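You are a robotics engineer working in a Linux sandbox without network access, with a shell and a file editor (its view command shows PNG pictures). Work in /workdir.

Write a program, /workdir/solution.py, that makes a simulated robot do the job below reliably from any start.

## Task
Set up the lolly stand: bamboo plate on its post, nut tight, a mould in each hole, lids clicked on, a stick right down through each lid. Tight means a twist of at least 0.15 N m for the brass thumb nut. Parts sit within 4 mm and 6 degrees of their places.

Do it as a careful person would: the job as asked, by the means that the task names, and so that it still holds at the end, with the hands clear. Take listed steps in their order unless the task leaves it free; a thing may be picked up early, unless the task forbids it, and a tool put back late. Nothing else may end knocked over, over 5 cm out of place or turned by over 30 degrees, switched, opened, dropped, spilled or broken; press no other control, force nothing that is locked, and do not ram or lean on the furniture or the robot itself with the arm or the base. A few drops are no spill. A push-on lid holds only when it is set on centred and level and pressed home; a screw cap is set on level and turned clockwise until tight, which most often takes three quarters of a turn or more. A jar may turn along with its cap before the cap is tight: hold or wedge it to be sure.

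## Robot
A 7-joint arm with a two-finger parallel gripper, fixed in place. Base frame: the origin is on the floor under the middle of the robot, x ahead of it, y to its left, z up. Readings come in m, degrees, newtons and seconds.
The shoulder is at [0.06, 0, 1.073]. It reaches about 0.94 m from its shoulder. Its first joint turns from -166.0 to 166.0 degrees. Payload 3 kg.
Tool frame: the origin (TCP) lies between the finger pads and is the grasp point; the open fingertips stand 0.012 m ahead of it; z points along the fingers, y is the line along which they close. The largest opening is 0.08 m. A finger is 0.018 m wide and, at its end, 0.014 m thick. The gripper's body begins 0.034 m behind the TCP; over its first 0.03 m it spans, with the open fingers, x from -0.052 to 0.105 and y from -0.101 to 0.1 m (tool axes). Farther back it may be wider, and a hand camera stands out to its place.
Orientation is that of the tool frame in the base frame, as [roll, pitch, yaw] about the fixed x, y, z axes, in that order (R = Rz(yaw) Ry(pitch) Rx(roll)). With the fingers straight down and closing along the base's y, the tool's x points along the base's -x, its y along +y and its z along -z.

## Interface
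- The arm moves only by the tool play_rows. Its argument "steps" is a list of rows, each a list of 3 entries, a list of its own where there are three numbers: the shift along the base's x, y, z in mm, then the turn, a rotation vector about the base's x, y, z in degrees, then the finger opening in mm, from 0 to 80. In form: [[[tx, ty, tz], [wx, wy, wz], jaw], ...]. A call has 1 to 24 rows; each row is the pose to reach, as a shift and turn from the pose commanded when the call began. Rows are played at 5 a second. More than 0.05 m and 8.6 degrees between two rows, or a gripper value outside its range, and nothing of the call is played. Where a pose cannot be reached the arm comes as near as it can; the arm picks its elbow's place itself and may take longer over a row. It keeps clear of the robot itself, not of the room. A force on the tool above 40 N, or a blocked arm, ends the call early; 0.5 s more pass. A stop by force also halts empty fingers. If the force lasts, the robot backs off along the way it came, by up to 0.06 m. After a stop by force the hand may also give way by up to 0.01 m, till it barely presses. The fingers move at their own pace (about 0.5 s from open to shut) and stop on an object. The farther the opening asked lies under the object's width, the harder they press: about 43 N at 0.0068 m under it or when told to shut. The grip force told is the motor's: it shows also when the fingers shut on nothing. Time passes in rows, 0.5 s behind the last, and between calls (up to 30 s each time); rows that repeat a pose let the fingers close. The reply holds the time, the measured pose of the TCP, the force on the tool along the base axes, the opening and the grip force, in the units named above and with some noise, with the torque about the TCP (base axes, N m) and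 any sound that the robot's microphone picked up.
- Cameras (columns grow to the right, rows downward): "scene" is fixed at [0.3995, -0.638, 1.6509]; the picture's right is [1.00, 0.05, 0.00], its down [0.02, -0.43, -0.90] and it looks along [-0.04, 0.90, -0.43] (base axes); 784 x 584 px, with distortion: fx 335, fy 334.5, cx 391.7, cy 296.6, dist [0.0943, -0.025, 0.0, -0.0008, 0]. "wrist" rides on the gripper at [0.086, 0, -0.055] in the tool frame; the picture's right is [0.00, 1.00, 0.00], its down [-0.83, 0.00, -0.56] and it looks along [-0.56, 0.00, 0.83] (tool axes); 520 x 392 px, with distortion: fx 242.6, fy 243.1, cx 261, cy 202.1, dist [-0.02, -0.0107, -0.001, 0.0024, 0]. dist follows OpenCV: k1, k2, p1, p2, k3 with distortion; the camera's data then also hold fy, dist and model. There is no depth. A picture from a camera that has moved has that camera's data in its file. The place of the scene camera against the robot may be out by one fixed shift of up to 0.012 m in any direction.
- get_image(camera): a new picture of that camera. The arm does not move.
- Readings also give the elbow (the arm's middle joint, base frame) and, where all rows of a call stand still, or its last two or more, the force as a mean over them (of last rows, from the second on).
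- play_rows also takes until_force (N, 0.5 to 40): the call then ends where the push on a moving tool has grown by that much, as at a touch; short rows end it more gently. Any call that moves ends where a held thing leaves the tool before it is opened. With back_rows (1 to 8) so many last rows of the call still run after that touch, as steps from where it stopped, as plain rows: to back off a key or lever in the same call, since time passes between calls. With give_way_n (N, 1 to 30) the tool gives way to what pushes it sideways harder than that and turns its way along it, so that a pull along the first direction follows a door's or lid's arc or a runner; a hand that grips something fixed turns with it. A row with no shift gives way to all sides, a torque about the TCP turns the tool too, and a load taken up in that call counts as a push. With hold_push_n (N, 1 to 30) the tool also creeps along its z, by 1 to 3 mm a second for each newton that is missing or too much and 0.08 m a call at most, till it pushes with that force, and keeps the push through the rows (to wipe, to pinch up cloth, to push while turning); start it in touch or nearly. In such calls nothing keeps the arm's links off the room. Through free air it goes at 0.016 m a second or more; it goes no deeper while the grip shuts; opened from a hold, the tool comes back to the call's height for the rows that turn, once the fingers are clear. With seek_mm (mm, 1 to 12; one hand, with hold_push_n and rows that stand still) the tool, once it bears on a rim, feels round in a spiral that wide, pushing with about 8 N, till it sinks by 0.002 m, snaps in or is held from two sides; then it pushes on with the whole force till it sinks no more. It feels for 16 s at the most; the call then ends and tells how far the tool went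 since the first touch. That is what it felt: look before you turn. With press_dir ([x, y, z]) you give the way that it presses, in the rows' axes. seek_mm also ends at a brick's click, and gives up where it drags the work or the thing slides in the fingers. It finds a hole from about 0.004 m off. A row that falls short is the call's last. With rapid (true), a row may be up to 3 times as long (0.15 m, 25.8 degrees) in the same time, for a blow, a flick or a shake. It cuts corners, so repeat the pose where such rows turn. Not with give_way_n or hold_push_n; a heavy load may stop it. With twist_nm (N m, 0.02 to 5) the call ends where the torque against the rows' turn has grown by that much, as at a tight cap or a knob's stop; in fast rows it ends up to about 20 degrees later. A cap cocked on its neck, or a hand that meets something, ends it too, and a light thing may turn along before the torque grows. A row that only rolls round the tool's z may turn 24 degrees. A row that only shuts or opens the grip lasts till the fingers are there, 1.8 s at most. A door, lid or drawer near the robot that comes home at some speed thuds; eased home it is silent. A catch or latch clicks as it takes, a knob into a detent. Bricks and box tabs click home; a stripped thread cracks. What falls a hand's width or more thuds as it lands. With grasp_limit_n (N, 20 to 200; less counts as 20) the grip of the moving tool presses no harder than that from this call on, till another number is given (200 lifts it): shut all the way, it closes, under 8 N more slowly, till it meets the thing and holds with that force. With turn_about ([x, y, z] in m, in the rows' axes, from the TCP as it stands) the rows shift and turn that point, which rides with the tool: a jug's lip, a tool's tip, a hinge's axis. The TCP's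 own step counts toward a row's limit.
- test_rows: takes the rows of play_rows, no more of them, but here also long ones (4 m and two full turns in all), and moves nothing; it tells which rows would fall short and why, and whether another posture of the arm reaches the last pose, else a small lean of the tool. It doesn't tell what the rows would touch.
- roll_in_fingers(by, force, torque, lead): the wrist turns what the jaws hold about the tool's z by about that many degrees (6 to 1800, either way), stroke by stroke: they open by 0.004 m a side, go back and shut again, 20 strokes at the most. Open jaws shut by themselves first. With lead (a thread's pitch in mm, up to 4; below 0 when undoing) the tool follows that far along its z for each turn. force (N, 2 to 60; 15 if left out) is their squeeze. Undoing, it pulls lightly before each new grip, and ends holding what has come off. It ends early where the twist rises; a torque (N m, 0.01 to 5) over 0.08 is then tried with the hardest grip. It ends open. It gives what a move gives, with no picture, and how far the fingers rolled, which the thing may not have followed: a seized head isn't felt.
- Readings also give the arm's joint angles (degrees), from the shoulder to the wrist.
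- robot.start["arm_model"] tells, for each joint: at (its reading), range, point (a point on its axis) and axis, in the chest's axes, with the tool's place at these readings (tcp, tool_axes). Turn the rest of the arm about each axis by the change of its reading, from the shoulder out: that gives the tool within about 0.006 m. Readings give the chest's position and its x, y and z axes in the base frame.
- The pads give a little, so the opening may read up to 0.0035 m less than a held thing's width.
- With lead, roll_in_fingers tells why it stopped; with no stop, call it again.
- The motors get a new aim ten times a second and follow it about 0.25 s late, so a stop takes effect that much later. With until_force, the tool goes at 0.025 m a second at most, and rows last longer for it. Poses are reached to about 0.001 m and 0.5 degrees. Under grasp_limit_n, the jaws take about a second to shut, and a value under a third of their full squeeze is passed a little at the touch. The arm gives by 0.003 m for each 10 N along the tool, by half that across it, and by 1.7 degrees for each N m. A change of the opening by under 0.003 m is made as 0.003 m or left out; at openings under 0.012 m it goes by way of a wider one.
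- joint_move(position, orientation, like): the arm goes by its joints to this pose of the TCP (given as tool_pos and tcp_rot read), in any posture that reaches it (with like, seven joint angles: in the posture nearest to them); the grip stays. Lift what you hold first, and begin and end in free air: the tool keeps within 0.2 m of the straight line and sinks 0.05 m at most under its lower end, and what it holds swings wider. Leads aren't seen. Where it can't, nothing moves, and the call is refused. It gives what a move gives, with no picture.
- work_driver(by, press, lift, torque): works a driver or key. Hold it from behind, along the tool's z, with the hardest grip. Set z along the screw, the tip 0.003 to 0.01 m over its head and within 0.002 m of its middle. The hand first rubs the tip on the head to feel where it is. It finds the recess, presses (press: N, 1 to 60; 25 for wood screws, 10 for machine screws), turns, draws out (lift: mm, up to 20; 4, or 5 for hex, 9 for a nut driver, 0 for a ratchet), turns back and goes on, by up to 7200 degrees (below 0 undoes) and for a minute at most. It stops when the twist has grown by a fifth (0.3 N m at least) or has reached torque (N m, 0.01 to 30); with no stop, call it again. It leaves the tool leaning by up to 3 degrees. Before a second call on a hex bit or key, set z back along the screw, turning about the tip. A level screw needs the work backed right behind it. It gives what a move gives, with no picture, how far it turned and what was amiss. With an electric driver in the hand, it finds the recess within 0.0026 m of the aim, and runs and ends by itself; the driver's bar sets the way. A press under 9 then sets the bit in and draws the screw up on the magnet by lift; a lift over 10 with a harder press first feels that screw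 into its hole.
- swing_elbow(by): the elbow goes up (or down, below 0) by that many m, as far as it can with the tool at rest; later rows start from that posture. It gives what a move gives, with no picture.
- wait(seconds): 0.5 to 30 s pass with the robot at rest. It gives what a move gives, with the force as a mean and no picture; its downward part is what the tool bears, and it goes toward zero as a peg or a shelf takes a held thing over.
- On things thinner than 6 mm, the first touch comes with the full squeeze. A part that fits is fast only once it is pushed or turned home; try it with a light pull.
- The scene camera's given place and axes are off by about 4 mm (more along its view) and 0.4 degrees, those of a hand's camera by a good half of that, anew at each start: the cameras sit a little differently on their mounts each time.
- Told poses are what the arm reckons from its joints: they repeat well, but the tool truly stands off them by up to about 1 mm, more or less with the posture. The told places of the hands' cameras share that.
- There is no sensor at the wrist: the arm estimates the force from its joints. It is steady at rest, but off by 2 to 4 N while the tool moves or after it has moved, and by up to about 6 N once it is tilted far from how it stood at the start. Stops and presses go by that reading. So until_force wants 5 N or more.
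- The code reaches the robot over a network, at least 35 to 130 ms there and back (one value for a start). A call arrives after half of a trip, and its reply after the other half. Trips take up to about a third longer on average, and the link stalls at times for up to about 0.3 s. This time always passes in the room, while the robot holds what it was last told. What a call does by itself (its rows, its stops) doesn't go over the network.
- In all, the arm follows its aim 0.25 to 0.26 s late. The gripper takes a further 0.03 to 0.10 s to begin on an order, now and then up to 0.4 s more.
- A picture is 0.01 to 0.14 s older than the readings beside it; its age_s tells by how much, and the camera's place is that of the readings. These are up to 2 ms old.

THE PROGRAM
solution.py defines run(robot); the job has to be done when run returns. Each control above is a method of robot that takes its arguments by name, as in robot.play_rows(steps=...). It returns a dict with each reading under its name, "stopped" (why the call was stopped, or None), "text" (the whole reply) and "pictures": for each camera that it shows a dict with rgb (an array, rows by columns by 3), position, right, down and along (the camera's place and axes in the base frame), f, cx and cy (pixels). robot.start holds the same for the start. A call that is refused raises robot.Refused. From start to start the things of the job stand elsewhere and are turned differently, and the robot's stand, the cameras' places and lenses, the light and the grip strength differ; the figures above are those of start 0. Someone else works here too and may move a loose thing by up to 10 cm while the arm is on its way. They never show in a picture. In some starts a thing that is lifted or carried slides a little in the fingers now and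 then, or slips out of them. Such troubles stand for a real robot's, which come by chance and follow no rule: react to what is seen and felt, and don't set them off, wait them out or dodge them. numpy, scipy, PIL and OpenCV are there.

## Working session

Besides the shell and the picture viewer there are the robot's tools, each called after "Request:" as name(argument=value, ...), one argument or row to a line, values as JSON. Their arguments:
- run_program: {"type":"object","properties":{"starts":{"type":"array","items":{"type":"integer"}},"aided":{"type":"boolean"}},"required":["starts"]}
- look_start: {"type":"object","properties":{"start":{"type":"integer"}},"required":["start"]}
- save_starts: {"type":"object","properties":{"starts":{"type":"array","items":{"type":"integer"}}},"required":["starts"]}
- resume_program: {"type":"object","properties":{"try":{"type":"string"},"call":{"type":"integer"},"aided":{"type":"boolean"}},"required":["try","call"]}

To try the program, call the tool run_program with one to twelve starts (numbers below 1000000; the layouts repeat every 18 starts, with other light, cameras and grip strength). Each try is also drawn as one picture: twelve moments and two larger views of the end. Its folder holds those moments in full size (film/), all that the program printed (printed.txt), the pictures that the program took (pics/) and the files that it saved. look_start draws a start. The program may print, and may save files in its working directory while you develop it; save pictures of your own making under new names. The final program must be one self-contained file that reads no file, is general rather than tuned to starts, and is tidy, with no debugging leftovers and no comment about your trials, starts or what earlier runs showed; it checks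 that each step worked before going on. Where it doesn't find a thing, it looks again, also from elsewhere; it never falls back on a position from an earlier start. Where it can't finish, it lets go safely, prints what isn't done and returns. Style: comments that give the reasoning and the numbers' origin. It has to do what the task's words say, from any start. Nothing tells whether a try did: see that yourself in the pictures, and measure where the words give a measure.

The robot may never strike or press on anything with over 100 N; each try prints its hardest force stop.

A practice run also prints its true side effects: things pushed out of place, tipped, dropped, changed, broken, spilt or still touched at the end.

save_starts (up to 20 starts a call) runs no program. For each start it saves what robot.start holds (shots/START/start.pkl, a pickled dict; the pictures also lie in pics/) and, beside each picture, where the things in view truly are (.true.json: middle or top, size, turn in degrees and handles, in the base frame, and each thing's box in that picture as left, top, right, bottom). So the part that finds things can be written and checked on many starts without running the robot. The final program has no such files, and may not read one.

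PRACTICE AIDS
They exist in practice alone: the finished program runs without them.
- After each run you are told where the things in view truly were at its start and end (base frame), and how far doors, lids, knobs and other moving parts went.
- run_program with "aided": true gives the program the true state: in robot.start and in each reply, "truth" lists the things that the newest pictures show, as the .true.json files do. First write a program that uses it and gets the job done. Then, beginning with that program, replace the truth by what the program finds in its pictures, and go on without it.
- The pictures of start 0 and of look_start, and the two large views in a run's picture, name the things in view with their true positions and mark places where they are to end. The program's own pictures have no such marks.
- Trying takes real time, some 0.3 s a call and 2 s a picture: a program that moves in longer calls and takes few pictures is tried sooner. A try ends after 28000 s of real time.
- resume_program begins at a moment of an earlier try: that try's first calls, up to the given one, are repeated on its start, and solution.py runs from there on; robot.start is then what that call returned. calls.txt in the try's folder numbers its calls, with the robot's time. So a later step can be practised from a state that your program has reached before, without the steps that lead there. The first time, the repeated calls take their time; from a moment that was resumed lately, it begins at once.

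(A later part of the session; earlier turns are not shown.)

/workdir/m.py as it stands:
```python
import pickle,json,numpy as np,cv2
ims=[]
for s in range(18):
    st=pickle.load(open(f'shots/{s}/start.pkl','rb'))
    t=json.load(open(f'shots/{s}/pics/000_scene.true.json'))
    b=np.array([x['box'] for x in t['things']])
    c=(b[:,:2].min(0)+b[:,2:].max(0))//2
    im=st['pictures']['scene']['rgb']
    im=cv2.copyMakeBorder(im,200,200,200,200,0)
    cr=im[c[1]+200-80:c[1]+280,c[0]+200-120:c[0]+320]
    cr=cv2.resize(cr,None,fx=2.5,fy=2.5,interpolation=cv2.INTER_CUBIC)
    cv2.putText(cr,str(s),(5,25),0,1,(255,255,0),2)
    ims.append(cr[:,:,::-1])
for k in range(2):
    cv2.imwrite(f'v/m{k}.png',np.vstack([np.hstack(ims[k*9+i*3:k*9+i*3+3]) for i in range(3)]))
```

```bash
cd /workdir; sed -i "s/for x in t\['things'\]\])/for x in t['things'] if 'box' in x]); print(s,[x for x in t['things'] if 'box' not in x], len(t['things']))/" m.py; python3 m.py; sed -n 80,400p starts.txt | cut -c1-110
```

```text
0 [] 15
1 [] 16
2 [] 16
3 [] 15
4 [] 15
5 [] 15
6 [] 15
7 [] 15
8 [] 15
9 [] 15
10 [] 15
11 [] 15
12 [] 16
13 [{'name': 'dried date', 'centre': [0.466, 0.528, 0.915], 'size': [0.04, 0.02, 0.017], 'yaw': -50.0, 'tilt': 10, 'foot_top_z': [0.903, 0.927]}] 16
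14 [] 15
15 [] 15
16 [] 16
17 [] 15
    slotted lid [0.44, 0.235, 0.911] [0.042, 0.042, 0.022] -22.0 0 [0.9, 0.922] {}
    slotted lid [0.429, 0.382, 0.911] [0.042, 0.042, 0.022] -31.0 0 [0.9, 0.922] {}
    slotted lid [0.506, 0.301, 0.911] [0.042, 0.042, 0.022] -44.0 0 [0.9, 0.922] {}
== 5 [0.4026, 0.1558, 1.1665] [179.9, -0.1, -179.9] [0.0001, -0.0, 1.073] [21.0, -33.2, 2.7, 136.6, 1.6, 76.7,
    bamboo plate [0.413, 0.517, 0.904] [0.24, 0.054, 0.008] -66.0 0 [0.9, 0.908] {}
    brass thumb nut [0.229, 0.629, 0.907] [0.027, 0.027, 0.015] -102.0 0 [0.9, 0.915] {}
    lolly mould [0.295, 0.693, 0.939] [0.035, 0.035, 0.078] -105.0 0 [0.9, 0.978] {}
    lolly mould [0.189, 0.81, 0.939] [0.035, 0.035, 0.078] 103.0 0 [0.9, 0.978] {}
    lolly mould [0.247, 0.742, 0.939] [0.035, 0.035, 0.078] 150.0 0 [0.9, 0.978] {}
    lolly mould [0.395, 0.81, 0.939] [0.035, 0.035, 0.078] -102.0 0 [0.9, 0.978] {}
    lolly stand [0.472, 0.647, 0.933] [0.244, 0.072, 0.067] -44.0 0 [0.9, 0.967] {}
    lolly stick [0.712, 0.426, 0.967] [0.01, 0.003, 0.125] 45.0 1 [0.904, 1.029] {}
    lolly stick [0.689, 0.449, 0.967] [0.01, 0.003, 0.125] 45.0 1 [0.904, 1.029] {}
    lolly stick [0.661, 0.477, 0.967] [0.01, 0.003, 0.125] 45.0 1 [0.904, 1.029] {}
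    lolly stick [0.636, 0.502, 0.967] [0.01, 0.003, 0.125] 45.0 1 [0.904, 1.029] {}
    slotted lid [0.515, 0.366, 0.911] [0.042, 0.042, 0.022] -43.0 0 [0.9, 0.922] {}
    slotted lid [0.579, 0.278, 0.911] [0.042, 0.042, 0.022] -41.0 0 [0.9, 0.922] {}
    slotted lid [0.577, 0.43, 0.911] [0.042, 0.042, 0.022] -36.0 0 [0.9, 0.922] {}
    slotted lid [0.63, 0.328, 0.911] [0.042, 0.042, 0.022] -61.0 0 [0.9, 0.922] {}
== 6 [0.3047, 0.2169, 1.1539] [180.0, 0.0, -180.0] [0.0001, 0.0001, 1.0729] [58.7, -44.0, -13.1, 144.6, -9.3, 
    bamboo plate [0.309, 0.471, 0.904] [0.24, 0.054, 0.008] -48.0 0 [0.9, 0.908] {}
    brass thumb nut [0.182, 0.614, 0.907] [0.027, 0.027, 0.015] -48.0 0 [0.9, 0.915] {}
    lolly mould [0.256, 0.781, 0.939] [0.035, 0.035, 0.078] -39.0 0 [0.9, 0.978] {}
    lolly mould [0.189, 0.68, 0.939] [0.035, 0.035, 0.078] 31.0 0 [0.9, 0.978] {}
    lolly mould [0.439, 0.662, 0.939] [0.035, 0.035, 0.078] 137.0 0 [0.9, 0.978] {}
    lolly mould [0.184, 0.804, 0.939] [0.035, 0.035, 0.078] 33.0 0 [0.9, 0.978] {}
    lolly stand [0.364, 0.598, 0.933] [0.244, 0.072, 0.067] -45.0 0 [0.9, 0.967] {}
    lolly stick [0.642, 0.426, 0.967] [0.01, 0.003, 0.125] 45.0 1 [0.904, 1.029] {}
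    lolly stick [0.618, 0.449, 0.967] [0.01, 0.003, 0.125] 45.0 1 [0.904, 1.029] {}
    lolly stick [0.591, 0.477, 0.967] [0.01, 0.003, 0.125] 45.0 1 [0.904, 1.029] {}
    lolly stick [0.565, 0.502, 0.967] [0.01, 0.003, 0.125] 45.0 1 [0.904, 1.029] {}
    slotted lid [0.45, 0.373, 0.911] [0.042, 0.042, 0.022] -62.0 0 [0.9, 0.922] {}
    slotted lid [0.626, 0.359, 0.911] [0.042, 0.042, 0.022] -46.0 0 [0.9, 0.922] {}
    slotted lid [0.497, 0.475, 0.911] [0.042, 0.042, 0.022] -34.0 0 [0.9, 0.922] {}
    slotted lid [0.553, 0.388, 0.911] [0.042, 0.042, 0.022] -22.0 0 [0.9, 0.922] {}
== 7 [-0.0235, 0.4261, 1.1604] [180.0, 0.0, -179.9] [0.0001, -0.0001, 1.073] [72.0, -25.2, 24.7, 128.7, 10.6, 
    bamboo plate [0.254, 0.425, 0.904] [0.24, 0.054, 0.008] -41.0 0 [0.9, 0.908] {}
    brass thumb nut [0.187, 0.609, 0.907] [0.027, 0.027, 0.015] 162.0 0 [0.9, 0.915] {}
    lolly mould [0.119, 0.601, 0.939] [0.035, 0.035, 0.078] -35.0 0 [0.9, 0.978] {}
    lolly mould [0.084, 0.666, 0.939] [0.035, 0.035, 0.078] 152.0 0 [0.9, 0.978] {}
    lolly mould [0.261, 0.706, 0.939] [0.035, 0.035, 0.078] 119.0 0 [0.9, 0.978] {}
    lolly mould [0.153, 0.696, 0.939] [0.035, 0.035, 0.078] -126.0 0 [0.9, 0.978] {}
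    lolly stand [0.361, 0.551, 0.933] [0.244, 0.072, 0.067] -47.0 0 [0.9, 0.967] {}
    lolly stick [0.571, 0.356, 0.967] [0.01, 0.003, 0.125] 45.0 1 [0.904, 1.029] {}
    lolly stick [0.548, 0.379, 0.967] [0.01, 0.003, 0.125] 45.0 1 [0.904, 1.029] {}
    lolly stick [0.52, 0.406, 0.967] [0.01, 0.003, 0.125] 45.0 1 [0.904, 1.029] {}
    lolly stick [0.494, 0.432, 0.967] [0.01, 0.003, 0.125] 45.0 1 [0.904, 1.029] {}
    slotted lid [0.374, 0.299, 0.911] [0.042, 0.042, 0.022] -41.0 0 [0.9, 0.922] {}
    slotted lid [0.438, 0.256, 0.911] [0.042, 0.042, 0.022] -63.0 0 [0.9, 0.922] {}
    slotted lid [0.389, 0.402, 0.911] [0.042, 0.042, 0.022] -45.0 0 [0.9, 0.922] {}
    slotted lid [0.462, 0.353, 0.911] [0.042, 0.042, 0.022] -67.0 0 [0.9, 0.922] {}
== 8 [0.2811, 0.3337, 1.1955] [-179.9, 0.2, 180.0] [-0.0001, 0.0001, 1.0729] [52.0, -29.0, 3.7, 129.1, 1.6, 79
    bamboo plate [0.356, 0.345, 0.904] [0.24, 0.054, 0.008] -43.0 0 [0.9, 0.908] {}
    brass thumb nut [0.231, 0.451, 0.907] [0.027, 0.027, 0.015] 9.0 0 [0.9, 0.915] {}
    lolly mould [0.37, 0.599, 0.939] [0.035, 0.035, 0.078] 6.0 0 [0.9, 0.978] {}
    lolly mould [0.188, 0.531, 0.939] [0.035, 0.035, 0.078] 25.0 0 [0.9, 0.978] {}
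    lolly mould [0.492, 0.672, 0.939] [0.035, 0.035, 0.078] 148.0 0 [0.9, 0.978] {}
    lolly mould [0.239, 0.572, 0.939] [0.035, 0.035, 0.078] 120.0 0 [0.9, 0.978] {}
    lolly stand [0.488, 0.48, 0.933] [0.244, 0.072, 0.067] -47.0 0 [0.9, 0.967] {}
    lolly stick [0.712, 0.285, 0.967] [0.01, 0.003, 0.125] 45.0 1 [0.904, 1.029] {}
    lolly stick [0.689, 0.308, 0.967] [0.01, 0.003, 0.125] 45.0 1 [0.904, 1.029] {}
    lolly stick [0.661, 0.336, 0.967] [0.01, 0.003, 0.125] 45.0 1 [0.904, 1.029] {}
    lolly stick [0.636, 0.361, 0.967] [0.01, 0.003, 0.125] 45.0 1 [0.904, 1.029] {}
    slotted lid [0.53, 0.249, 0.911] [0.042, 0.042, 0.022] -30.0 0 [0.9, 0.922] {}
    slotted lid [0.584, 0.18, 0.911] [0.042, 0.042, 0.022] -24.0 0 [0.9, 0.922] {}
    slotted lid [0.577, 0.312, 0.911] [0.042, 0.042, 0.022] -28.0 0 [0.9, 0.922] {}
    slotted lid [0.635, 0.232, 0.911] [0.042, 0.042, 0.022] -47.0 0 [0.9, 0.922] {}
== 9 [0.0969, 0.4968, 1.2046] [180.0, 0.0, 180.0] [0.0001, 0.0, 1.0731] [69.1, -12.0, 15.0, 111.9, 3.1, 79.8, 
    bamboo plate [0.271, 0.398, 0.904] [0.24, 0.054, 0.008] -52.0 0 [0.9, 0.908] {}
    brass thumb nut [0.121, 0.522, 0.907] [0.027, 0.027, 0.015] 108.0 0 [0.9, 0.915] {}
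    lolly mould [0.216, 0.623, 0.939] [0.035, 0.035, 0.078] -26.0 0 [0.9, 0.978] {}
    lolly mould [0.138, 0.678, 0.939] [0.035, 0.035, 0.078] 118.0 0 [0.9, 0.978] {}
    lolly mould [0.388, 0.71, 0.939] [0.035, 0.035, 0.078] -16.0 0 [0.9, 0.978] {}
    lolly mould [0.187, 0.729, 0.939] [0.035, 0.035, 0.078] -23.0 0 [0.9, 0.978] {}
    lolly stand [0.338, 0.485, 0.933] [0.244, 0.072, 0.067] -45.0 0 [0.9, 0.967] {}
    lolly stick [0.606, 0.32, 0.967] [0.01, 0.003, 0.125] 45.0 1 [0.904, 1.029] {}
    lolly stick [0.583, 0.343, 0.967] [0.01, 0.003, 0.125] 45.0 1 [0.904, 1.029] {}
    lolly stick [0.555, 0.371, 0.967] [0.01, 0.003, 0.125] 45.0 1 [0.904, 1.029] {}
    lolly stick [0.53, 0.397, 0.967] [0.01, 0.003, 0.125] 45.0 1 [0.904, 1.029] {}
    slotted lid [0.406, 0.283, 0.911] [0.042, 0.042, 0.022] -54.0 0 [0.9, 0.922] {}
    slotted lid [0.42, 0.206, 0.911] [0.042, 0.042, 0.022] -62.0 0 [0.9, 0.922] {}
    slotted lid [0.472, 0.325, 0.911] [0.042, 0.042, 0.022] -34.0 0 [0.9, 0.922] {}
    slotted lid [0.533, 0.231, 0.911] [0.042, 0.042, 0.022] -34.0 0 [0.9, 0.922] {}
== 10 [0.4002, 0.0906, 1.1451] [-180.0, 0.0, -180.0] [-0.0002, 0.0002, 1.0731] [13.1, -37.7, 1.4, 142.9, 0.9, 
    bamboo plate [0.31, 0.476, 0.904] [0.24, 0.054, 0.008] -41.0 0 [0.9, 0.908] {}
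    brass thumb nut [0.13, 0.656, 0.907] [0.027, 0.027, 0.015] -171.0 0 [0.9, 0.915] {}
    lolly mould [0.214, 0.638, 0.939] [0.035, 0.035, 0.078] -118.0 0 [0.9, 0.978] {}
    lolly mould [0.218, 0.818, 0.939] [0.035, 0.035, 0.078] 10.0 0 [0.9, 0.978] {}
    lolly mould [0.243, 0.752, 0.939] [0.035, 0.035, 0.078] 15.0 0 [0.9, 0.978] {}
    lolly mould [0.11, 0.859, 0.939] [0.035, 0.035, 0.078] -69.0 0 [0.9, 0.978] {}
    lolly stand [0.406, 0.622, 0.933] [0.244, 0.072, 0.067] -39.0 0 [0.9, 0.967] {}
    lolly stick [0.642, 0.426, 0.967] [0.01, 0.003, 0.125] 45.0 1 [0.904, 1.029] {}
    lolly stick [0.618, 0.449, 0.967] [0.01, 0.003, 0.125] 45.0 1 [0.904, 1.029] {}
    lolly stick [0.591, 0.477, 0.967] [0.01, 0.003, 0.125] 45.0 1 [0.904, 1.029] {}
    lolly stick [0.565, 0.502, 0.967] [0.01, 0.003, 0.125] 45.0 1 [0.904, 1.029] {}
    slotted lid [0.427, 0.366, 0.911] [0.042, 0.042, 0.022] -43.0 0 [0.9, 0.922] {}
    slotted lid [0.469, 0.279, 0.911] [0.042, 0.042, 0.022] -45.0 0 [0.9, 0.922] {}
    slotted lid [0.421, 0.477, 0.911] [0.042, 0.042, 0.022] -50.0 0 [0.9, 0.922] {}
    slotted lid [0.532, 0.386, 0.911] [0.042, 0.042, 0.022] -64.0 0 [0.9, 0.922] {}
== 11 [0.3589, 0.1104, 1.1515] [180.0, 0.0, -179.9] [-0.0, 0.0, 1.073] [21.2, -44.4, -0.7, 146.2, -0.5, 78.2, 
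    bamboo plate [0.355, 0.462, 0.904] [0.24, 0.054, 0.008] -46.0 0 [0.9, 0.908] {}
    brass thumb nut [0.177, 0.548, 0.907] [0.027, 0.027, 0.015] 27.0 0 [0.9, 0.915] {}
    lolly mould [0.215, 0.685, 0.939] [0.035, 0.035, 0.078] -35.0 0 [0.9, 0.978] {}
    lolly mould [0.172, 0.738, 0.939] [0.035, 0.035, 0.078] 36.0 0 [0.9, 0.978] {}
    lolly mould [0.311, 0.616, 0.939] [0.035, 0.035, 0.078] 42.0 0 [0.9, 0.978] {}
    lolly mould [0.318, 0.763, 0.939] [0.035, 0.035, 0.078] -1.0 0 [0.9, 0.978] {}
    lolly stand [0.466, 0.591, 0.933] [0.244, 0.072, 0.067] -50.0 0 [0.9, 0.967] {}
    lolly stick [0.677, 0.391, 0.967] [0.01, 0.003, 0.125] 45.0 1 [0.904, 1.029] {}
    lolly stick [0.654, 0.414, 0.967] [0.01, 0.003, 0.125] 45.0 1 [0.904, 1.029] {}
    lolly stick [0.626, 0.442, 0.967] [0.01, 0.003, 0.125] 45.0 1 [0.904, 1.029] {}
    lolly stick [0.6, 0.467, 0.967] [0.01, 0.003, 0.125] 45.0 1 [0.904, 1.029] {}
    slotted lid [0.481, 0.445, 0.911] [0.042, 0.042, 0.022] -47.0 0 [0.9, 0.922] {}
    slotted lid [0.476, 0.298, 0.911] [0.042, 0.042, 0.022] -24.0 0 [0.9, 0.922] {}
    slotted lid [0.508, 0.364, 0.911] [0.042, 0.042, 0.022] -30.0 0 [0.9, 0.922] {}
    slotted lid [0.582, 0.319, 0.911] [0.042, 0.042, 0.022] -50.0 0 [0.9, 0.922] {}
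== 12 [0.1088, 0.491, 1.1703] [179.8, 0.0, -180.0] [0.0, -0.0002, 1.0729] [69.7, -12.8, 13.3, 117.8, 3.0, 74.5
    bamboo plate [0.238, 0.38, 0.904] [0.24, 0.054, 0.008] -47.0 0 [0.9, 0.908] {}
    brass thumb nut [0.076, 0.518, 0.907] [0.027, 0.027, 0.015] -66.0 0 [0.9, 0.915] {}
    drinking glass [0.449, 0.605, 0.955] [0.072, 0.07, 0.109] -45.0 0 [0.9, 1.009] {}
    lolly mould [0.188, 0.599, 0.939] [0.035, 0.035, 0.078] -35.0 0 [0.9, 0.978] {}
    lolly mould [0.158, 0.531, 0.939] [0.035, 0.035, 0.078] 103.0 0 [0.9, 0.978] {}
    lolly mould [0.251, 0.649, 0.939] [0.035, 0.035, 0.078] -178.0 0 [0.9, 0.978] {}
    lolly mould [0.077, 0.621, 0.939] [0.035, 0.035, 0.078] 77.0 0 [0.9, 0.978] {}
    lolly stand [0.337, 0.444, 0.933] [0.244, 0.072, 0.067] 142.0 0 [0.9, 0.967] {}
    lolly stick [0.571, 0.285, 0.967] [0.01, 0.003, 0.125] 45.0 1 [0.904, 1.029] {}
    lolly stick [0.548, 0.308, 0.967] [0.01, 0.003, 0.125] 45.0 1 [0.904, 1.029] {}
    lolly stick [0.52, 0.336, 0.967] [0.01, 0.003, 0.125] 45.0 1 [0.904, 1.029] {}
    lolly stick [0.495, 0.361, 0.967] [0.01, 0.003, 0.125] 45.0 1 [0.904, 1.029] {}
    slotted lid [0.38, 0.216, 0.911] [0.042, 0.042, 0.022] -45.0 0 [0.9, 0.922] {}
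    slotted lid [0.434, 0.138, 0.911] [0.042, 0.042, 0.022] -52.0 0 [0.9, 0.922] {}
    slotted lid [0.428, 0.275, 0.911] [0.042, 0.042, 0.022] -46.0 0 [0.9, 0.922] {}
    slotted lid [0.524, 0.215, 0.911] [0.042, 0.042, 0.022] -67.0 0 [0.9, 0.922] {}
== 13 [0.3072, 0.3583, 1.1665] [-180.0, 0.0, -179.8] [-0.0001, -0.0001, 1.0729] [54.8, -22.5, 0.5, 127.9, 0.2,
    bamboo plate [0.193, 0.414, 0.904] [0.24, 0.054, 0.008] -67.0 0 [0.9, 0.908] {}
    brass thumb nut [0.029, 0.52, 0.907] [0.027, 0.027, 0.015] 31.0 0 [0.9, 0.915] {}
    dried date [0.466, 0.528, 0.915] [0.04, 0.02, 0.017] -50.0 10 [0.903, 0.927] {}
    lolly mould [0.129, 0.662, 0.939] [0.035, 0.035, 0.078] 144.0 0 [0.9, 0.978] {}
    lolly mould [0.07, 0.565, 0.939] [0.035, 0.035, 0.078] -23.0 0 [0.9, 0.978] {}
    lolly mould [0.211, 0.696, 0.939] [0.035, 0.035, 0.078] 35.0 0 [0.9, 0.978] {}
    lolly mould [0.126, 0.758, 0.939] [0.035, 0.035, 0.078] -136.0 0 [0.9, 0.978] {}
    lolly stand [0.328, 0.497, 0.933] [0.244, 0.072, 0.067] -61.0 0 [0.9, 0.967] {}
    lolly stick [0.536, 0.32, 0.967] [0.01, 0.003, 0.125] 45.0 1 [0.904, 1.029] {}
    lolly stick [0.512, 0.343, 0.967] [0.01, 0.003, 0.125] 45.0 1 [0.904, 1.029] {}
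    lolly stick [0.485, 0.371, 0.967] [0.01, 0.003, 0.125] 45.0 1 [0.904, 1.029] {}
    lolly stick [0.459, 0.396, 0.967] [0.01, 0.003, 0.125] 45.0 1 [0.904, 1.029] {}
    slotted lid [0.318, 0.302, 0.911] [0.042, 0.042, 0.022] -25.0 0 [0.9, 0.922] {}
    slotted lid [0.505, 0.242, 0.911] [0.042, 0.042, 0.022] -56.0 0 [0.9, 0.922] {}
    slotted lid [0.414, 0.349, 0.911] [0.042, 0.042, 0.022] -44.0 0 [0.9, 0.922] {}
    slotted lid [0.355, 0.195, 0.911] [0.042, 0.042, 0.022] -34.0 0 [0.9, 0.922] {}
== 14 [0.5017, -0.0254, 1.1478] [180.0, 0.1, 180.0] [0.0, 0.0001, 1.073] [-1.8, -21.0, -1.3, 129.4, -0.5, 71.5
    bamboo plate [0.209, 0.361, 0.904] [0.24, 0.054, 0.008] -42.0 0 [0.9, 0.908] {}
    brass thumb nut [0.037, 0.546, 0.907] [0.027, 0.027, 0.015] 124.0 0 [0.9, 0.915] {}
    lolly mould [0.339, 0.567, 0.939] [0.035, 0.035, 0.078] 59.0 0 [0.9, 0.978] {}
    lolly mould [0.126, 0.662, 0.939] [0.035, 0.035, 0.078] -10.0 0 [0.9, 0.978] {}
    lolly mould [0.261, 0.595, 0.939] [0.035, 0.035, 0.078] 51.0 0 [0.9, 0.978] {}
    lolly mould [0.082, 0.62, 0.939] [0.035, 0.035, 0.078] 130.0 0 [0.9, 0.978] {}
    lolly stand [0.329, 0.42, 0.933] [0.244, 0.072, 0.067] -46.0 0 [0.9, 0.967] {}
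    lolly stick [0.571, 0.285, 0.967] [0.01, 0.003, 0.125] 45.0 1 [0.904, 1.029] {}
    lolly stick [0.548, 0.308, 0.967] [0.01, 0.003, 0.125] 45.0 1 [0.904, 1.029] {}
    lolly stick [0.52, 0.336, 0.967] [0.01, 0.003, 0.125] 45.0 1 [0.904, 1.029] {}
    lolly stick [0.494, 0.361, 0.967] [0.01, 0.003, 0.125] 45.0 1 [0.904, 1.029] {}
    slotted lid [0.349, 0.208, 0.911] [0.042, 0.042, 0.022] -28.0 0 [0.9, 0.922] {}
    slotted lid [0.448, 0.178, 0.911] [0.042, 0.042, 0.022] -42.0 0 [0.9, 0.922] {}
    slotted lid [0.439, 0.292, 0.911] [0.042, 0.042, 0.022] -66.0 0 [0.9, 0.922] {}
    slotted lid [0.522, 0.252, 0.911] [0.042, 0.042, 0.022] -51.0 0 [0.9, 0.922] {}
== 15 [0.3615, 0.2403, 1.2419] [180.0, 0.0, 180.0] [0.0001, -0.0, 1.073] [32.0, -30.8, 4.8, 123.6, 2.5, 87.1, 
    bamboo plate [0.325, 0.43, 0.904] [0.24, 0.054, 0.008] -36.0 0 [0.9, 0.908] {}
    brass thumb nut [0.215, 0.573, 0.907] [0.027, 0.027, 0.015] 173.0 0 [0.9, 0.915] {}
    lolly mould [0.177, 0.61, 0.939] [0.035, 0.035, 0.078] 46.0 0 [0.9, 0.978] {}
    lolly mould [0.183, 0.694, 0.939] [0.035, 0.035, 0.078] 34.0 0 [0.9, 0.978] {}
    lolly mould [0.32, 0.748, 0.939] [0.035, 0.035, 0.078] 140.0 0 [0.9, 0.978] {}
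    lolly mould [0.109, 0.717, 0.939] [0.035, 0.035, 0.078] -171.0 0 [0.9, 0.978] {}
    lolly stand [0.41, 0.555, 0.933] [0.244, 0.072, 0.067] -48.0 0 [0.9, 0.967] {}
    lolly stick [0.642, 0.355, 0.967] [0.01, 0.003, 0.125] 45.0 1 [0.904, 1.029] {}
    lolly stick [0.618, 0.379, 0.967] [0.01, 0.003, 0.125] 45.0 1 [0.904, 1.029] {}
    lolly stick [0.591, 0.406, 0.967] [0.01, 0.003, 0.125] 45.0 1 [0.904, 1.029] {}
    lolly stick [0.565, 0.432, 0.967] [0.01, 0.003, 0.125] 45.0 1 [0.904, 1.029] {}
    slotted lid [0.42, 0.26, 0.911] [0.042, 0.042, 0.022] -50.0 0 [0.9, 0.922] {}
    slotted lid [0.502, 0.229, 0.911] [0.042, 0.042, 0.022] -18.0 0 [0.9, 0.922] {}
    slotted lid [0.513, 0.4, 0.911] [0.042, 0.042, 0.022] -63.0 0 [0.9, 0.922] {}
    slotted lid [0.58, 0.32, 0.911] [0.042, 0.042, 0.022] -61.0 0 [0.9, 0.922] {}
== 16 [0.1557, 0.4306, 1.1724] [-180.0, 0.0, 180.0] [0.0001, 0.0001, 1.0732] [75.3, -21.5, 1.9, 126.2, 0.7, 75
    bamboo plate [0.234, 0.442, 0.904] [0.24, 0.054, 0.008] -51.0 0 [0.9, 0.908] {}
    brass thumb nut [0.03, 0.611, 0.907] [0.027, 0.027, 0.015] 60.0 0 [0.9, 0.915] {}
    drinking glass [0.449, 0.675, 0.955] [0.072, 0.07, 0.109] -45.0 0 [0.9, 1.009] {}
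    lolly mould [0.124, 0.592, 0.939] [0.035, 0.035, 0.078] 163.0 0 [0.9, 0.978] {}
    lolly mould [0.014, 0.762, 0.939] [0.035, 0.035, 0.078] -166.0 0 [0.9, 0.978] {}
    lolly mould [0.264, 0.727, 0.939] [0.035, 0.035, 0.078] 147.0 0 [0.9, 0.978] {}
    lolly mould [0.151, 0.668, 0.939] [0.035, 0.035, 0.078] 76.0 0 [0.9, 0.978] {}
    lolly stand [0.33, 0.564, 0.933] [0.244, 0.072, 0.067] 129.0 0 [0.9, 0.967] {}
    lolly stick [0.571, 0.356, 0.967] [0.01, 0.003, 0.125] 45.0 1 [0.904, 1.029] {}
    lolly stick [0.548, 0.379, 0.967] [0.01, 0.003, 0.125] 45.0 1 [0.904, 1.029] {}
    lolly stick [0.52, 0.406, 0.967] [0.01, 0.003, 0.125] 45.0 1 [0.904, 1.029] {}
    lolly stick [0.494, 0.432, 0.967] [0.01, 0.003, 0.125] 45.0 1 [0.904, 1.029] {}
    slotted lid [0.371, 0.324, 0.911] [0.042, 0.042, 0.022] -60.0 0 [0.9, 0.922] {}
    slotted lid [0.501, 0.243, 0.911] [0.042, 0.042, 0.022] -46.0 0 [0.9, 0.922] {}
    slotted lid [0.397, 0.393, 0.911] [0.042, 0.042, 0.022] -42.0 0 [0.9, 0.922] {}
    slotted lid [0.505, 0.332, 0.911] [0.042, 0.042, 0.022] -48.0 0 [0.9, 0.922] {}
== 17 [0.2946, -0.2359, 1.1735] [-180.0, 0.0, -180.0] [-0.0002, 0.0, 1.073] [-23.5, -43.5, -16.0, 141.0, -11.1
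    bamboo plate [0.631, 0.066, 0.904] [0.24, 0.054, 0.008] -87.0 0 [0.9, 0.908] {}
    brass thumb nut [0.625, 0.302, 0.907] [0.027, 0.027, 0.015] -74.0 0 [0.9, 0.915] {}
    lolly mould [0.634, 0.248, 0.939] [0.035, 0.035, 0.078] -98.0 0 [0.9, 0.978] {}
    lolly mould [0.739, 0.317, 0.939] [0.035, 0.035, 0.078] 74.0 0 [0.9, 0.978] {}
    lolly mould [0.863, 0.092, 0.939] [0.035, 0.035, 0.078] -64.0 0 [0.9, 0.978] {}
    lolly mould [0.836, 0.275, 0.939] [0.035, 0.035, 0.078] -119.0 0 [0.9, 0.978] {}
    lolly stand [0.725, 0.082, 0.933] [0.244, 0.072, 0.067] -88.0 0 [0.9, 0.967] {}
    lolly stick [0.805, -0.203, 0.967] [0.01, 0.003, 0.125] 0.0 1 [0.904, 1.029] {}
    lolly stick [0.805, -0.17, 0.967] [0.01, 0.003, 0.125] 0.0 1 [0.904, 1.029] {}
    lolly stick [0.805, -0.131, 0.967] [0.01, 0.003, 0.125] 0.0 1 [0.904, 1.029] {}
    lolly stick [0.805, -0.095, 0.967] [0.01, 0.003, 0.125] 0.0 1 [0.904, 1.029] {}
    slotted lid [0.614, -0.108, 0.911] [0.042, 0.042, 0.022] -94.0 0 [0.9, 0.922] {}
    slotted lid [0.642, -0.211, 0.911] [0.042, 0.042, 0.022] -93.0 0 [0.9, 0.922] {}
    slotted lid [0.698, -0.104, 0.911] [0.042, 0.042, 0.022] -119.0 0 [0.9, 0.922] {}
    slotted lid [0.74, -0.226, 0.911] [0.042, 0.042, 0.022] -84.0 0 [0.9, 0.922] {}
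```

View /workdir/v/m0.png

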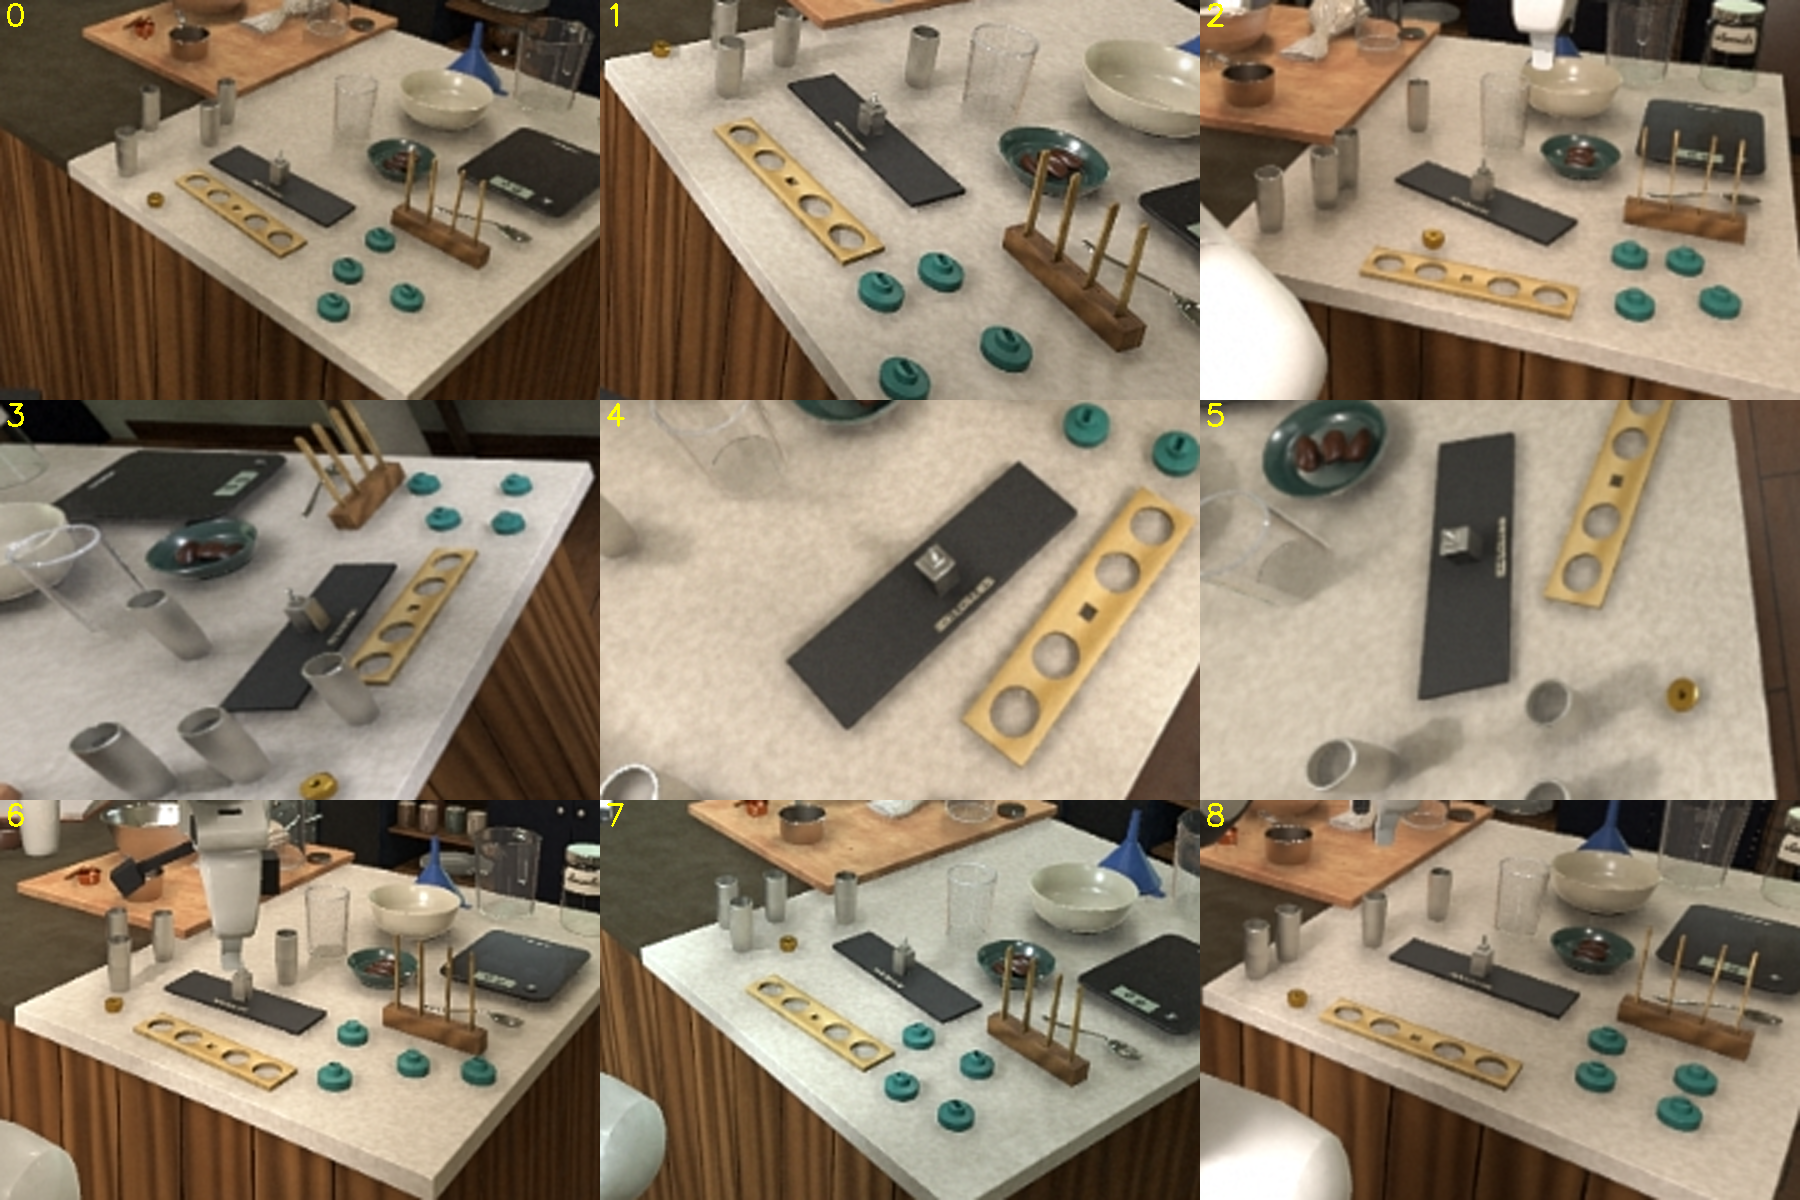

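View /workdir/v/m1.png

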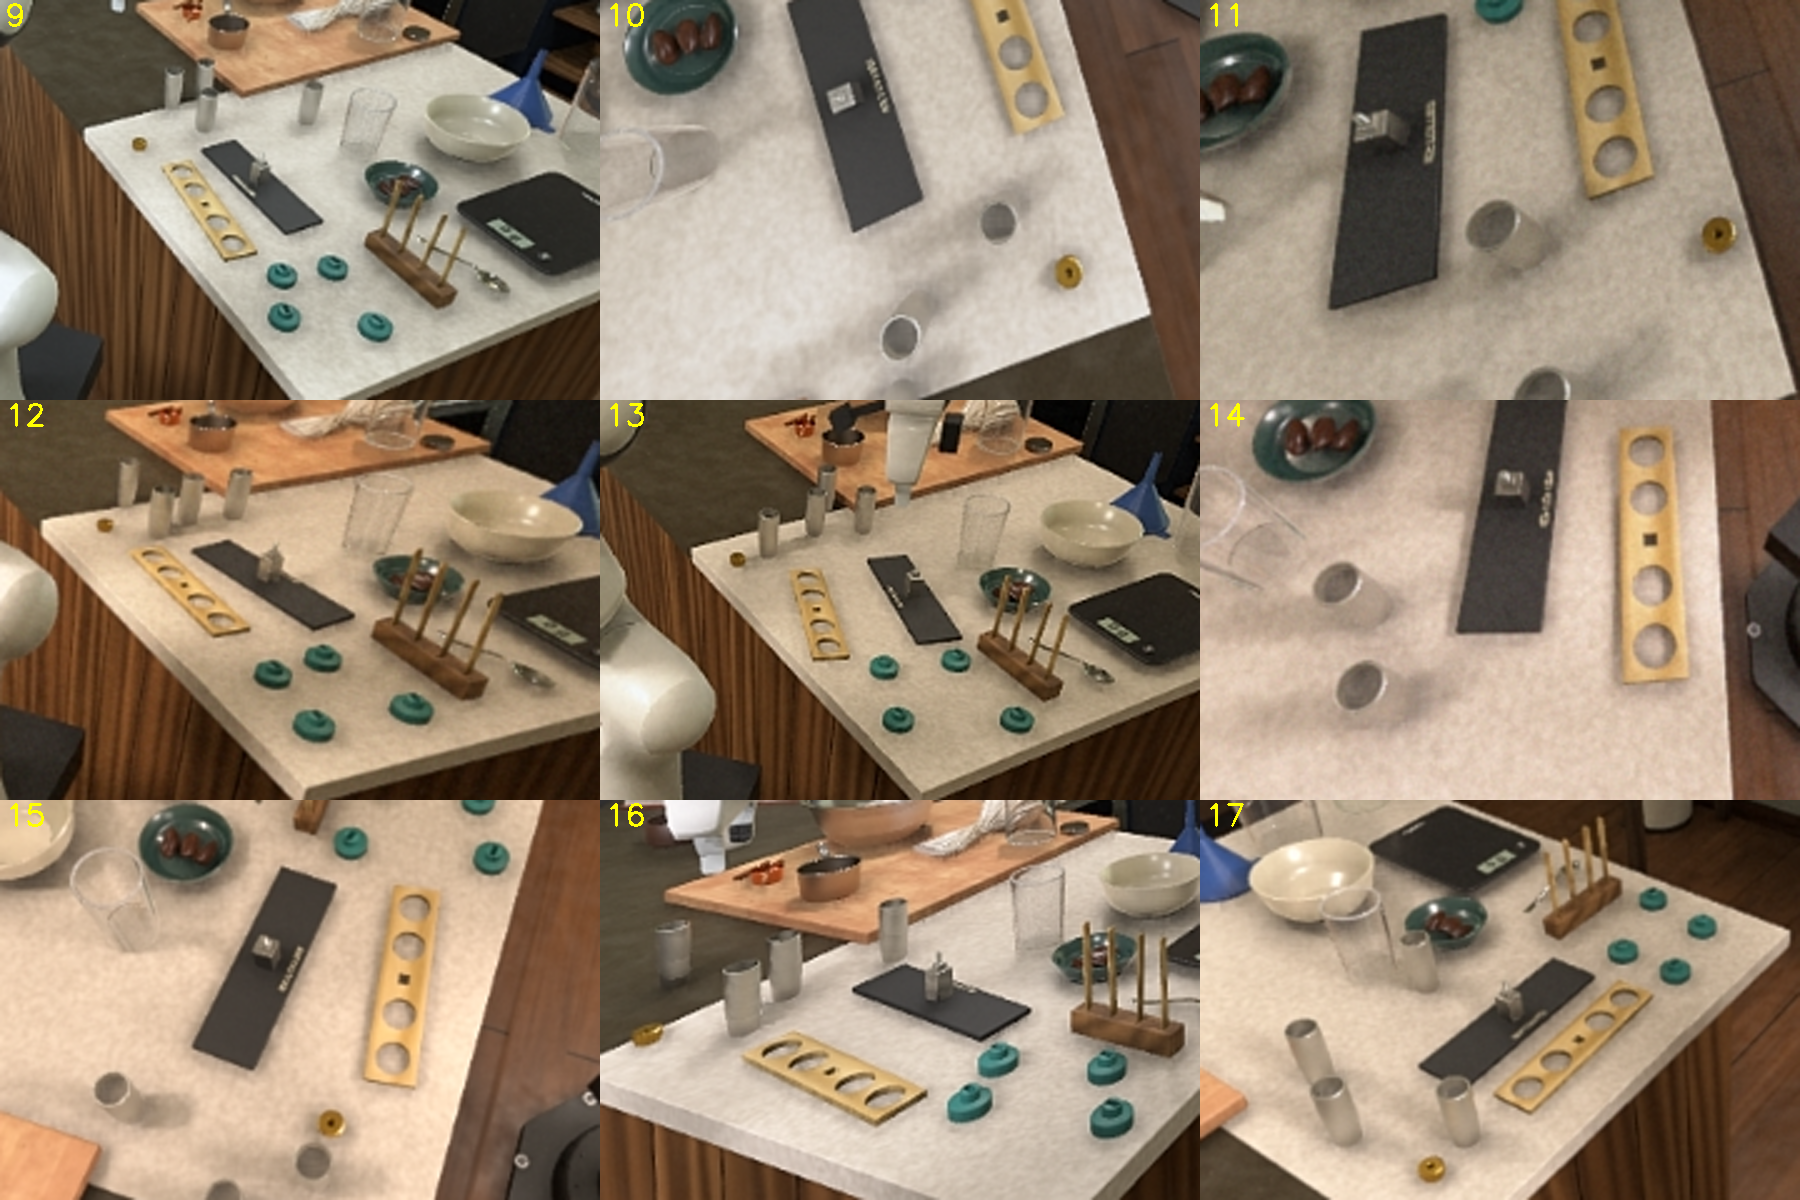

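```bash
cd /workdir; cat > solution.py <<'E'
import numpy as np, pickle, time
from scipy.spatial.transform import Rotation as Rot

def down(yaw):
    c,s=np.cos(np.radians(yaw)),np.sin(np.radians(yaw))
    return np.array([[-c,-s,0],[-s,c,0],[0,0,-1.]])

class Arm:
    def __init__(s,robot):
        s.r=robot; s.last=robot.start
        s.p=np.array(s.last['tool_pos']); s.R=Rot.from_euler('xyz',s.last['tcp_rot'],degrees=True).as_matrix(); s.jaw=80
    def go(s,p,R=None,jaw=None,**kw):
        R=s.R if R is None else R
        jaw=s.jaw if jaw is None else jaw
        d=np.array(p)-s.p; w=Rot.from_matrix(R@s.R.T).as_rotvec(degrees=True)
        n=int(max(1,np.ceil(np.linalg.norm(d)/0.04),np.ceil(np.linalg.norm(w)/8)))
        rows=[[list(d*1000*(i+1)/n),list(w*(i+1)/n),jaw] for i in range(n)]
        t=time.time()
        s.last=s.r.play_rows(steps=rows,**kw)
        s.p=np.array(p,float); s.R=R; s.jaw=jaw
        print('go',np.round(p,4),'->',s.last['tool_pos'],s.last['tcp_rot'],s.last['ft_force'],list(s.last['pictures']),round(time.time()-t,2),s.last['time_s'])
        return s.last

def run(robot):
    a=Arm(robot)
    T=robot.start['truth']
    print(T[:2] if isinstance(T,list) else T)
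    th=T if isinstance(T,list) else T['things']
    out=[]
    def shot(n):
        r=robot.get_image(camera='wrist'); out.append((n,r))
        if len(out)==1: print({k:v for k,v in r.items() if k not in('pictures','truth')},{k:v for k,v in r['pictures']['wrist'].items() if k!='rgb'}); print(a.last['text'])
    def get(n): return [t for t in th if t['name']==n]
    for name,idx,hs in [('lolly stand',0,[1.15,1.03,0.99]),('bamboo plate',0,[1.05,0.97]),('brass thumb nut',0,[1.0,0.96]),('lolly mould',0,[1.15,1.05,1.0]),('slotted lid',1,[1.05,0.98,0.94]),('lolly stick',2,[1.15,1.05])]:
        c=get(name)[idx]['centre']
        a.go([c[0],c[1],1.15],down(45))
        for h in hs:
            a.go([c[0],c[1],h]); shot(name)
        if name in('lolly stand','slotted lid','lolly stick'):
            a.go(a.p,down(-35)); shot(name)
        a.go([c[0],c[1],1.15])
    pickle.dump(out,open('ex.pkl','wb'))
E
```

```text
(no output)
```

Request:
run_program(
  starts=[0],
  aided=true,
)

```text
start 0: the program ran to its end; ended at 51 s after 48 calls; force stops 0; side effects: none; picture: runs/002_start0/film.png
truly, at the start (base frame, m): lolly stand middle [0.493, 0.485, 0.933], turned -44.0 degrees; bamboo plate middle [0.427, 0.414, 0.904], turned -49.0 degrees; lolly mould middle [0.25, 0.513, 0.939], turned -85.0 degrees; lolly stick middle [0.748, 0.32, 0.967], turned 45.0 degrees; lolly mould middle [0.274, 0.661, 0.939], turned -71.0 degrees; lolly stick middle [0.724, 0.344, 0.967], turned 45.0 degrees; lolly mould middle [0.38, 0.614, 0.939], turned -54.0 degrees; lolly stick middle [0.697, 0.371, 0.967], turned 45.0 degrees; lolly mould middle [0.408, 0.694, 0.939], turned -12.0 degrees; lolly stick middle [0.671, 0.397, 0.967], turned 45.0 degrees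; brass thumb nut middle [0.303, 0.428, 0.907], turned -86.0 degrees; slotted lid middle [0.575, 0.28, 0.911], turned -50.0 degrees; slotted lid middle [0.547, 0.209, 0.911], turned -54.0 degrees; slotted lid middle [0.629, 0.349, 0.911], turned -57.0 degrees; slotted lid middle [0.643, 0.231, 0.911], turned -60.0 degrees
truly, at the end (base frame, m): lolly stand middle [0.493, 0.485, 0.933], turned -44.0 degrees; bamboo plate middle [0.427, 0.414, 0.904], turned -49.0 degrees; lolly mould middle [0.25, 0.513, 0.939], turned -85.0 degrees; lolly stick middle [0.748, 0.32, 0.967], turned 45.0 degrees; lolly stick middle [0.724, 0.344, 0.967], turned 45.0 degrees; lolly mould middle [0.38, 0.614, 0.939], turned -54.0 degrees; lolly stick middle [0.697, 0.371, 0.967], turned 45.0 degrees; lolly mould middle [0.408, 0.694, 0.939], turned -12.0 degrees; lolly stick middle [0.671, 0.397, 0.967], turned 45.0 degrees; brass thumb nut middle [0.303, 0.428, 0.907], turned -86.0 degrees; slotted lid middle [0.575, 0.28, 0.911], turned -50.0 degrees; slotted lid middle [0.547, 0.209, 0.911], turned -54.0 degrees; slotted lid middle [0.629, 0.349, 0.911], turned -57.0 degrees; slotted lid middle [0.643, 0.231, 0.911], turned -60.0 degrees; teaspoon middle [0.781, 0.4, 0.907], turned -37.0 degrees; dried date middle [0.678, 0.528, 0.915], turned -50.0 degrees
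0.1, 145.1] [0.7, -1.1, -1.7] [] 1.17 10.5
go [0.427 0.414 1.15 ] -> [0.4271, 0.4139, 1.1496] [180.0, 0.2, -134.7] [0.6, -1.0, -0.5] [] 3.36 13.1
go [0.427 0.414 1.05 ] -> [0.4268, 0.4143, 1.051] [-180.0, 0.2, -135.0] [0.9, -0.9, -1.0] [] 1.0 14.3
go [0.427 0.414 0.97 ] -> [0.4267, 0.4138, 0.9706] [-180.0, 0.2, -135.0] [1.3, 0.3, 0.0] [] 1.0 15.6
go [0.427 0.414 1.15 ] -> [0.4266, 0.4135, 1.1503] [-180.0, 0.2, -135.0] [2.2, 0.1, -1.5] [] 1.27 17.2
go [0.303 0.428 1.15 ] -> [0.3028, 0.4281, 1.15] [-179.9, 0.2, -135.0] [1.4, 0.6, -1.8] [] 1.31 18.8
go [0.303 0.428 1.   ] -> [0.3032, 0.4279, 1.0002] [-180.0, 0.1, -135.0] [1.2, -0.2, -0.6] [] 1.21 20.2
go [0.303 0.428 0.96 ] -> [0.3029, 0.4281, 0.96] [-180.0, 0.2, -135.0] [0.9, 0.3, -0.4] [] 0.87 21.3
go [0.303 0.428 1.15 ] -> [0.3025, 0.4281, 1.1506] [-180.0, 0.2, -135.0] [2.2, -0.5, -1.9] [] 1.36 22.9
go [0.25  0.513 1.15 ] -> [0.2508, 0.5129, 1.1499] [-180.0, 0.2, -135.0] [0.5, -0.4, -1.1] [] 1.51 24.9
go [0.25  0.513 1.15 ] -> [0.2496, 0.5125, 1.1498] [-180.0, 0.2, -135.0] [0.5, 0.1, -1.4] [] 1.11 26.5
go [0.25  0.513 1.05 ] -> [0.25, 0.5128, 1.0507] [-180.0, 0.2, -135.0] [1.6, 0.0, 0.3] [] 1.04 27.8
go [0.25  0.513 1.   ] -> [0.2498, 0.5133, 0.9998] [-180.0, 0.1, -135.0] [0.4, -0.8, -0.3] [] 0.86 28.8
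go [0.25  0.513 1.15 ] -> [0.25, 0.5123, 1.1501] [-180.0, 0.2, -135.0] [1.3, -0.4, -1.8] [] 1.1 30.3
go [0.547 0.209 1.15 ] -> [0.5468, 0.21, 1.1503] [-180.0, 0.2, -135.0] [1.5, 0.8, -0.6] [] 2.65 33.9
go [0.547 0.209 1.05 ] -> [0.5466, 0.2094, 1.0501] [179.9, 0.0, -135.0] [0.9, 0.0, -0.2] [] 2.55 35.8
go [0.547 0.209 0.98 ] -> [0.5477, 0.2089, 0.9812] [179.9, -0.1, -135.0] [1.9, -1.3, 0.0] [] 0.86 36.9
go [0.547 0.209 0.94 ] -> [0.5473, 0.2094, 0.9405] [179.9, -0.1, -135.0] [1.4, -0.8, -0.1] [] 0.85 38.0
go [0.547 0.209 0.94 ] -> [0.5474, 0.2094, 0.9402] [180.0, 0.1, 144.7] [1.4, -0.2, -1.2] [] 2.24 40.7
go [0.547 0.209 1.15 ] -> [0.547, 0.2092, 1.1509] [180.0, 0.1, 144.9] [2.0, -0.4, -0.1] [] 1.41 42.5
go [0.697 0.371 1.15 ] -> [0.6974, 0.3716, 1.1503] [179.9, 0.0, -134.8] [0.7, -0.9, -0.7] [] 2.18 45.2
go [0.697 0.371 1.15 ] -> [0.6972, 0.3714, 1.1502] [179.9, -0.1, -134.9] [0.9, -1.3, -0.7] [] 0.66 46.0
go [0.697 0.371 1.05 ] -> [0.6963, 0.3715, 1.0507] [179.9, -0.1, -135.0] [0.6, 0.0, -0.6] [] 1.03 47.3
go [0.697 0.371 1.05 ] -> [0.6968, 0.3714, 1.0504] [179.8, 0.1, 144.9] [1.3, -0.1, -0.8] [] 1.98 50.0
go [0.697 0.371 1.15 ] -> [0.6969, 0.3709, 1.1501] [179.8, 0.1, 145.2] [1.3, 0.4, -0.7] [] 1.09 51.4
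```

```bash
cd /workdir; ls runs/002_start0 runs/002_start0/pics | head -40; head -8 runs/002_start0/printed.txt | cut -c1-1500; cat > mont.py <<'E'
import sys,cv2,numpy as np
def mont(ims,cols,path,scale=1,labels=None):
    ims=[cv2.resize(np.ascontiguousarray(i),None,fx=scale,fy=scale,interpolation=cv2.INTER_CUBIC) for i in ims]
    ims=[i if i.ndim==3 else np.dstack([i]*3) for i in ims]
    h=max(i.shape[0] for i in ims); w=max(i.shape[1] for i in ims)
    ims=[cv2.copyMakeBorder(i,0,h-i.shape[0],0,w-i.shape[1],0) for i in ims]
    for k,i in enumerate(ims): cv2.putText(i,str(labels[k] if labels else k),(3,15),0,0.5,(255,0,255),1)
    while len(ims)%cols: ims.append(np.zeros_like(ims[0]))
    cv2.imwrite(path,np.vstack([np.hstack(ims[i:i+cols]) for i in range(0,len(ims),cols)])[:,:,::-1])
E
python3 -c "
import pickle
from mont import *
o=pickle.load(open('runs/002_start0/ex.pkl','rb'))
ims=[r['pictures']['wrist']['rgb'] for n,r in o]
print(len(ims))
mont(ims[:9],3,'v/a.png');mont(ims[9:],3,'v/b.png')
"
```

```text
runs/002_start0:
calls.txt
ex.pkl
film
film.png
pics
printed.txt
solution.py

runs/002_start0/pics:
000_scene.json
000_scene.png
000_wrist.json
000_wrist.png
003_wrist.json
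003_wrist.png
006_wrist.json
006_wrist.png
008_wrist.json
008_wrist.png
010_wrist.json
010_wrist.png
015_wrist.json
015_wrist.png
018_wrist.json
018_wrist.png
022_wrist.json
022_wrist.png
025_wrist.json
025_wrist.png
030_wrist.json
030_wrist.png
032_wrist.json
032_wrist.png
034_wrist.json
034_wrist.png
039_wrist.json
039_wrist.png
041_wrist.json
041_wrist.png
[{'name': 'lolly stand', 'centre': [0.493, 0.485, 0.933], 'size': [0.244, 0.072, 0.067], 'yaw': -44.0, 'tilt': 0, 'foot_top_z': [0.9, 0.967]}, {'name': 'bamboo plate', 'centre': [0.427, 0.414, 0.904], 'size': [0.24, 0.054, 0.008], 'yaw': -49.0, 'tilt': 0, 'foot_top_z': [0.9, 0.908]}]
go [0.493 0.485 1.15 ] -> [0.4936, 0.4852, 1.1499] [-179.8, 0.0, -134.9] [1.7, 0.4, -1.8] [] 2.58 3.1
go [0.493 0.485 1.15 ] -> [0.4931, 0.4852, 1.1502] [-179.8, 0.0, -134.9] [1.9, 0.5, -1.6] [] 0.66 3.9
{'stopped': None, 'text': 'taken', 'taken': ''} {'position': array([0.4323, 0.4248, 1.2044]), 'right': array([-0.7083,  0.7059, -0.0035]), 'down': array([0.5821, 0.5869, 0.5627]), 'along': array([ 0.3993,  0.3965, -0.8267]), 'f': 242.6, 'cx': 261.0, 'cy': 202.1, 'fy': 243.1, 'dist': array([-0.02  , -0.0107, -0.001 ,  0.0024,  0.    ]), 'model': 'radial', 'age_s': 0.039}
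time_s: 3.9
tool_pos: [0.4931, 0.4852, 1.1502]
tcp_rot: [-179.8, 0.0, -134.9]
ft_force: [1.9, 0.5, -1.6]
18
```

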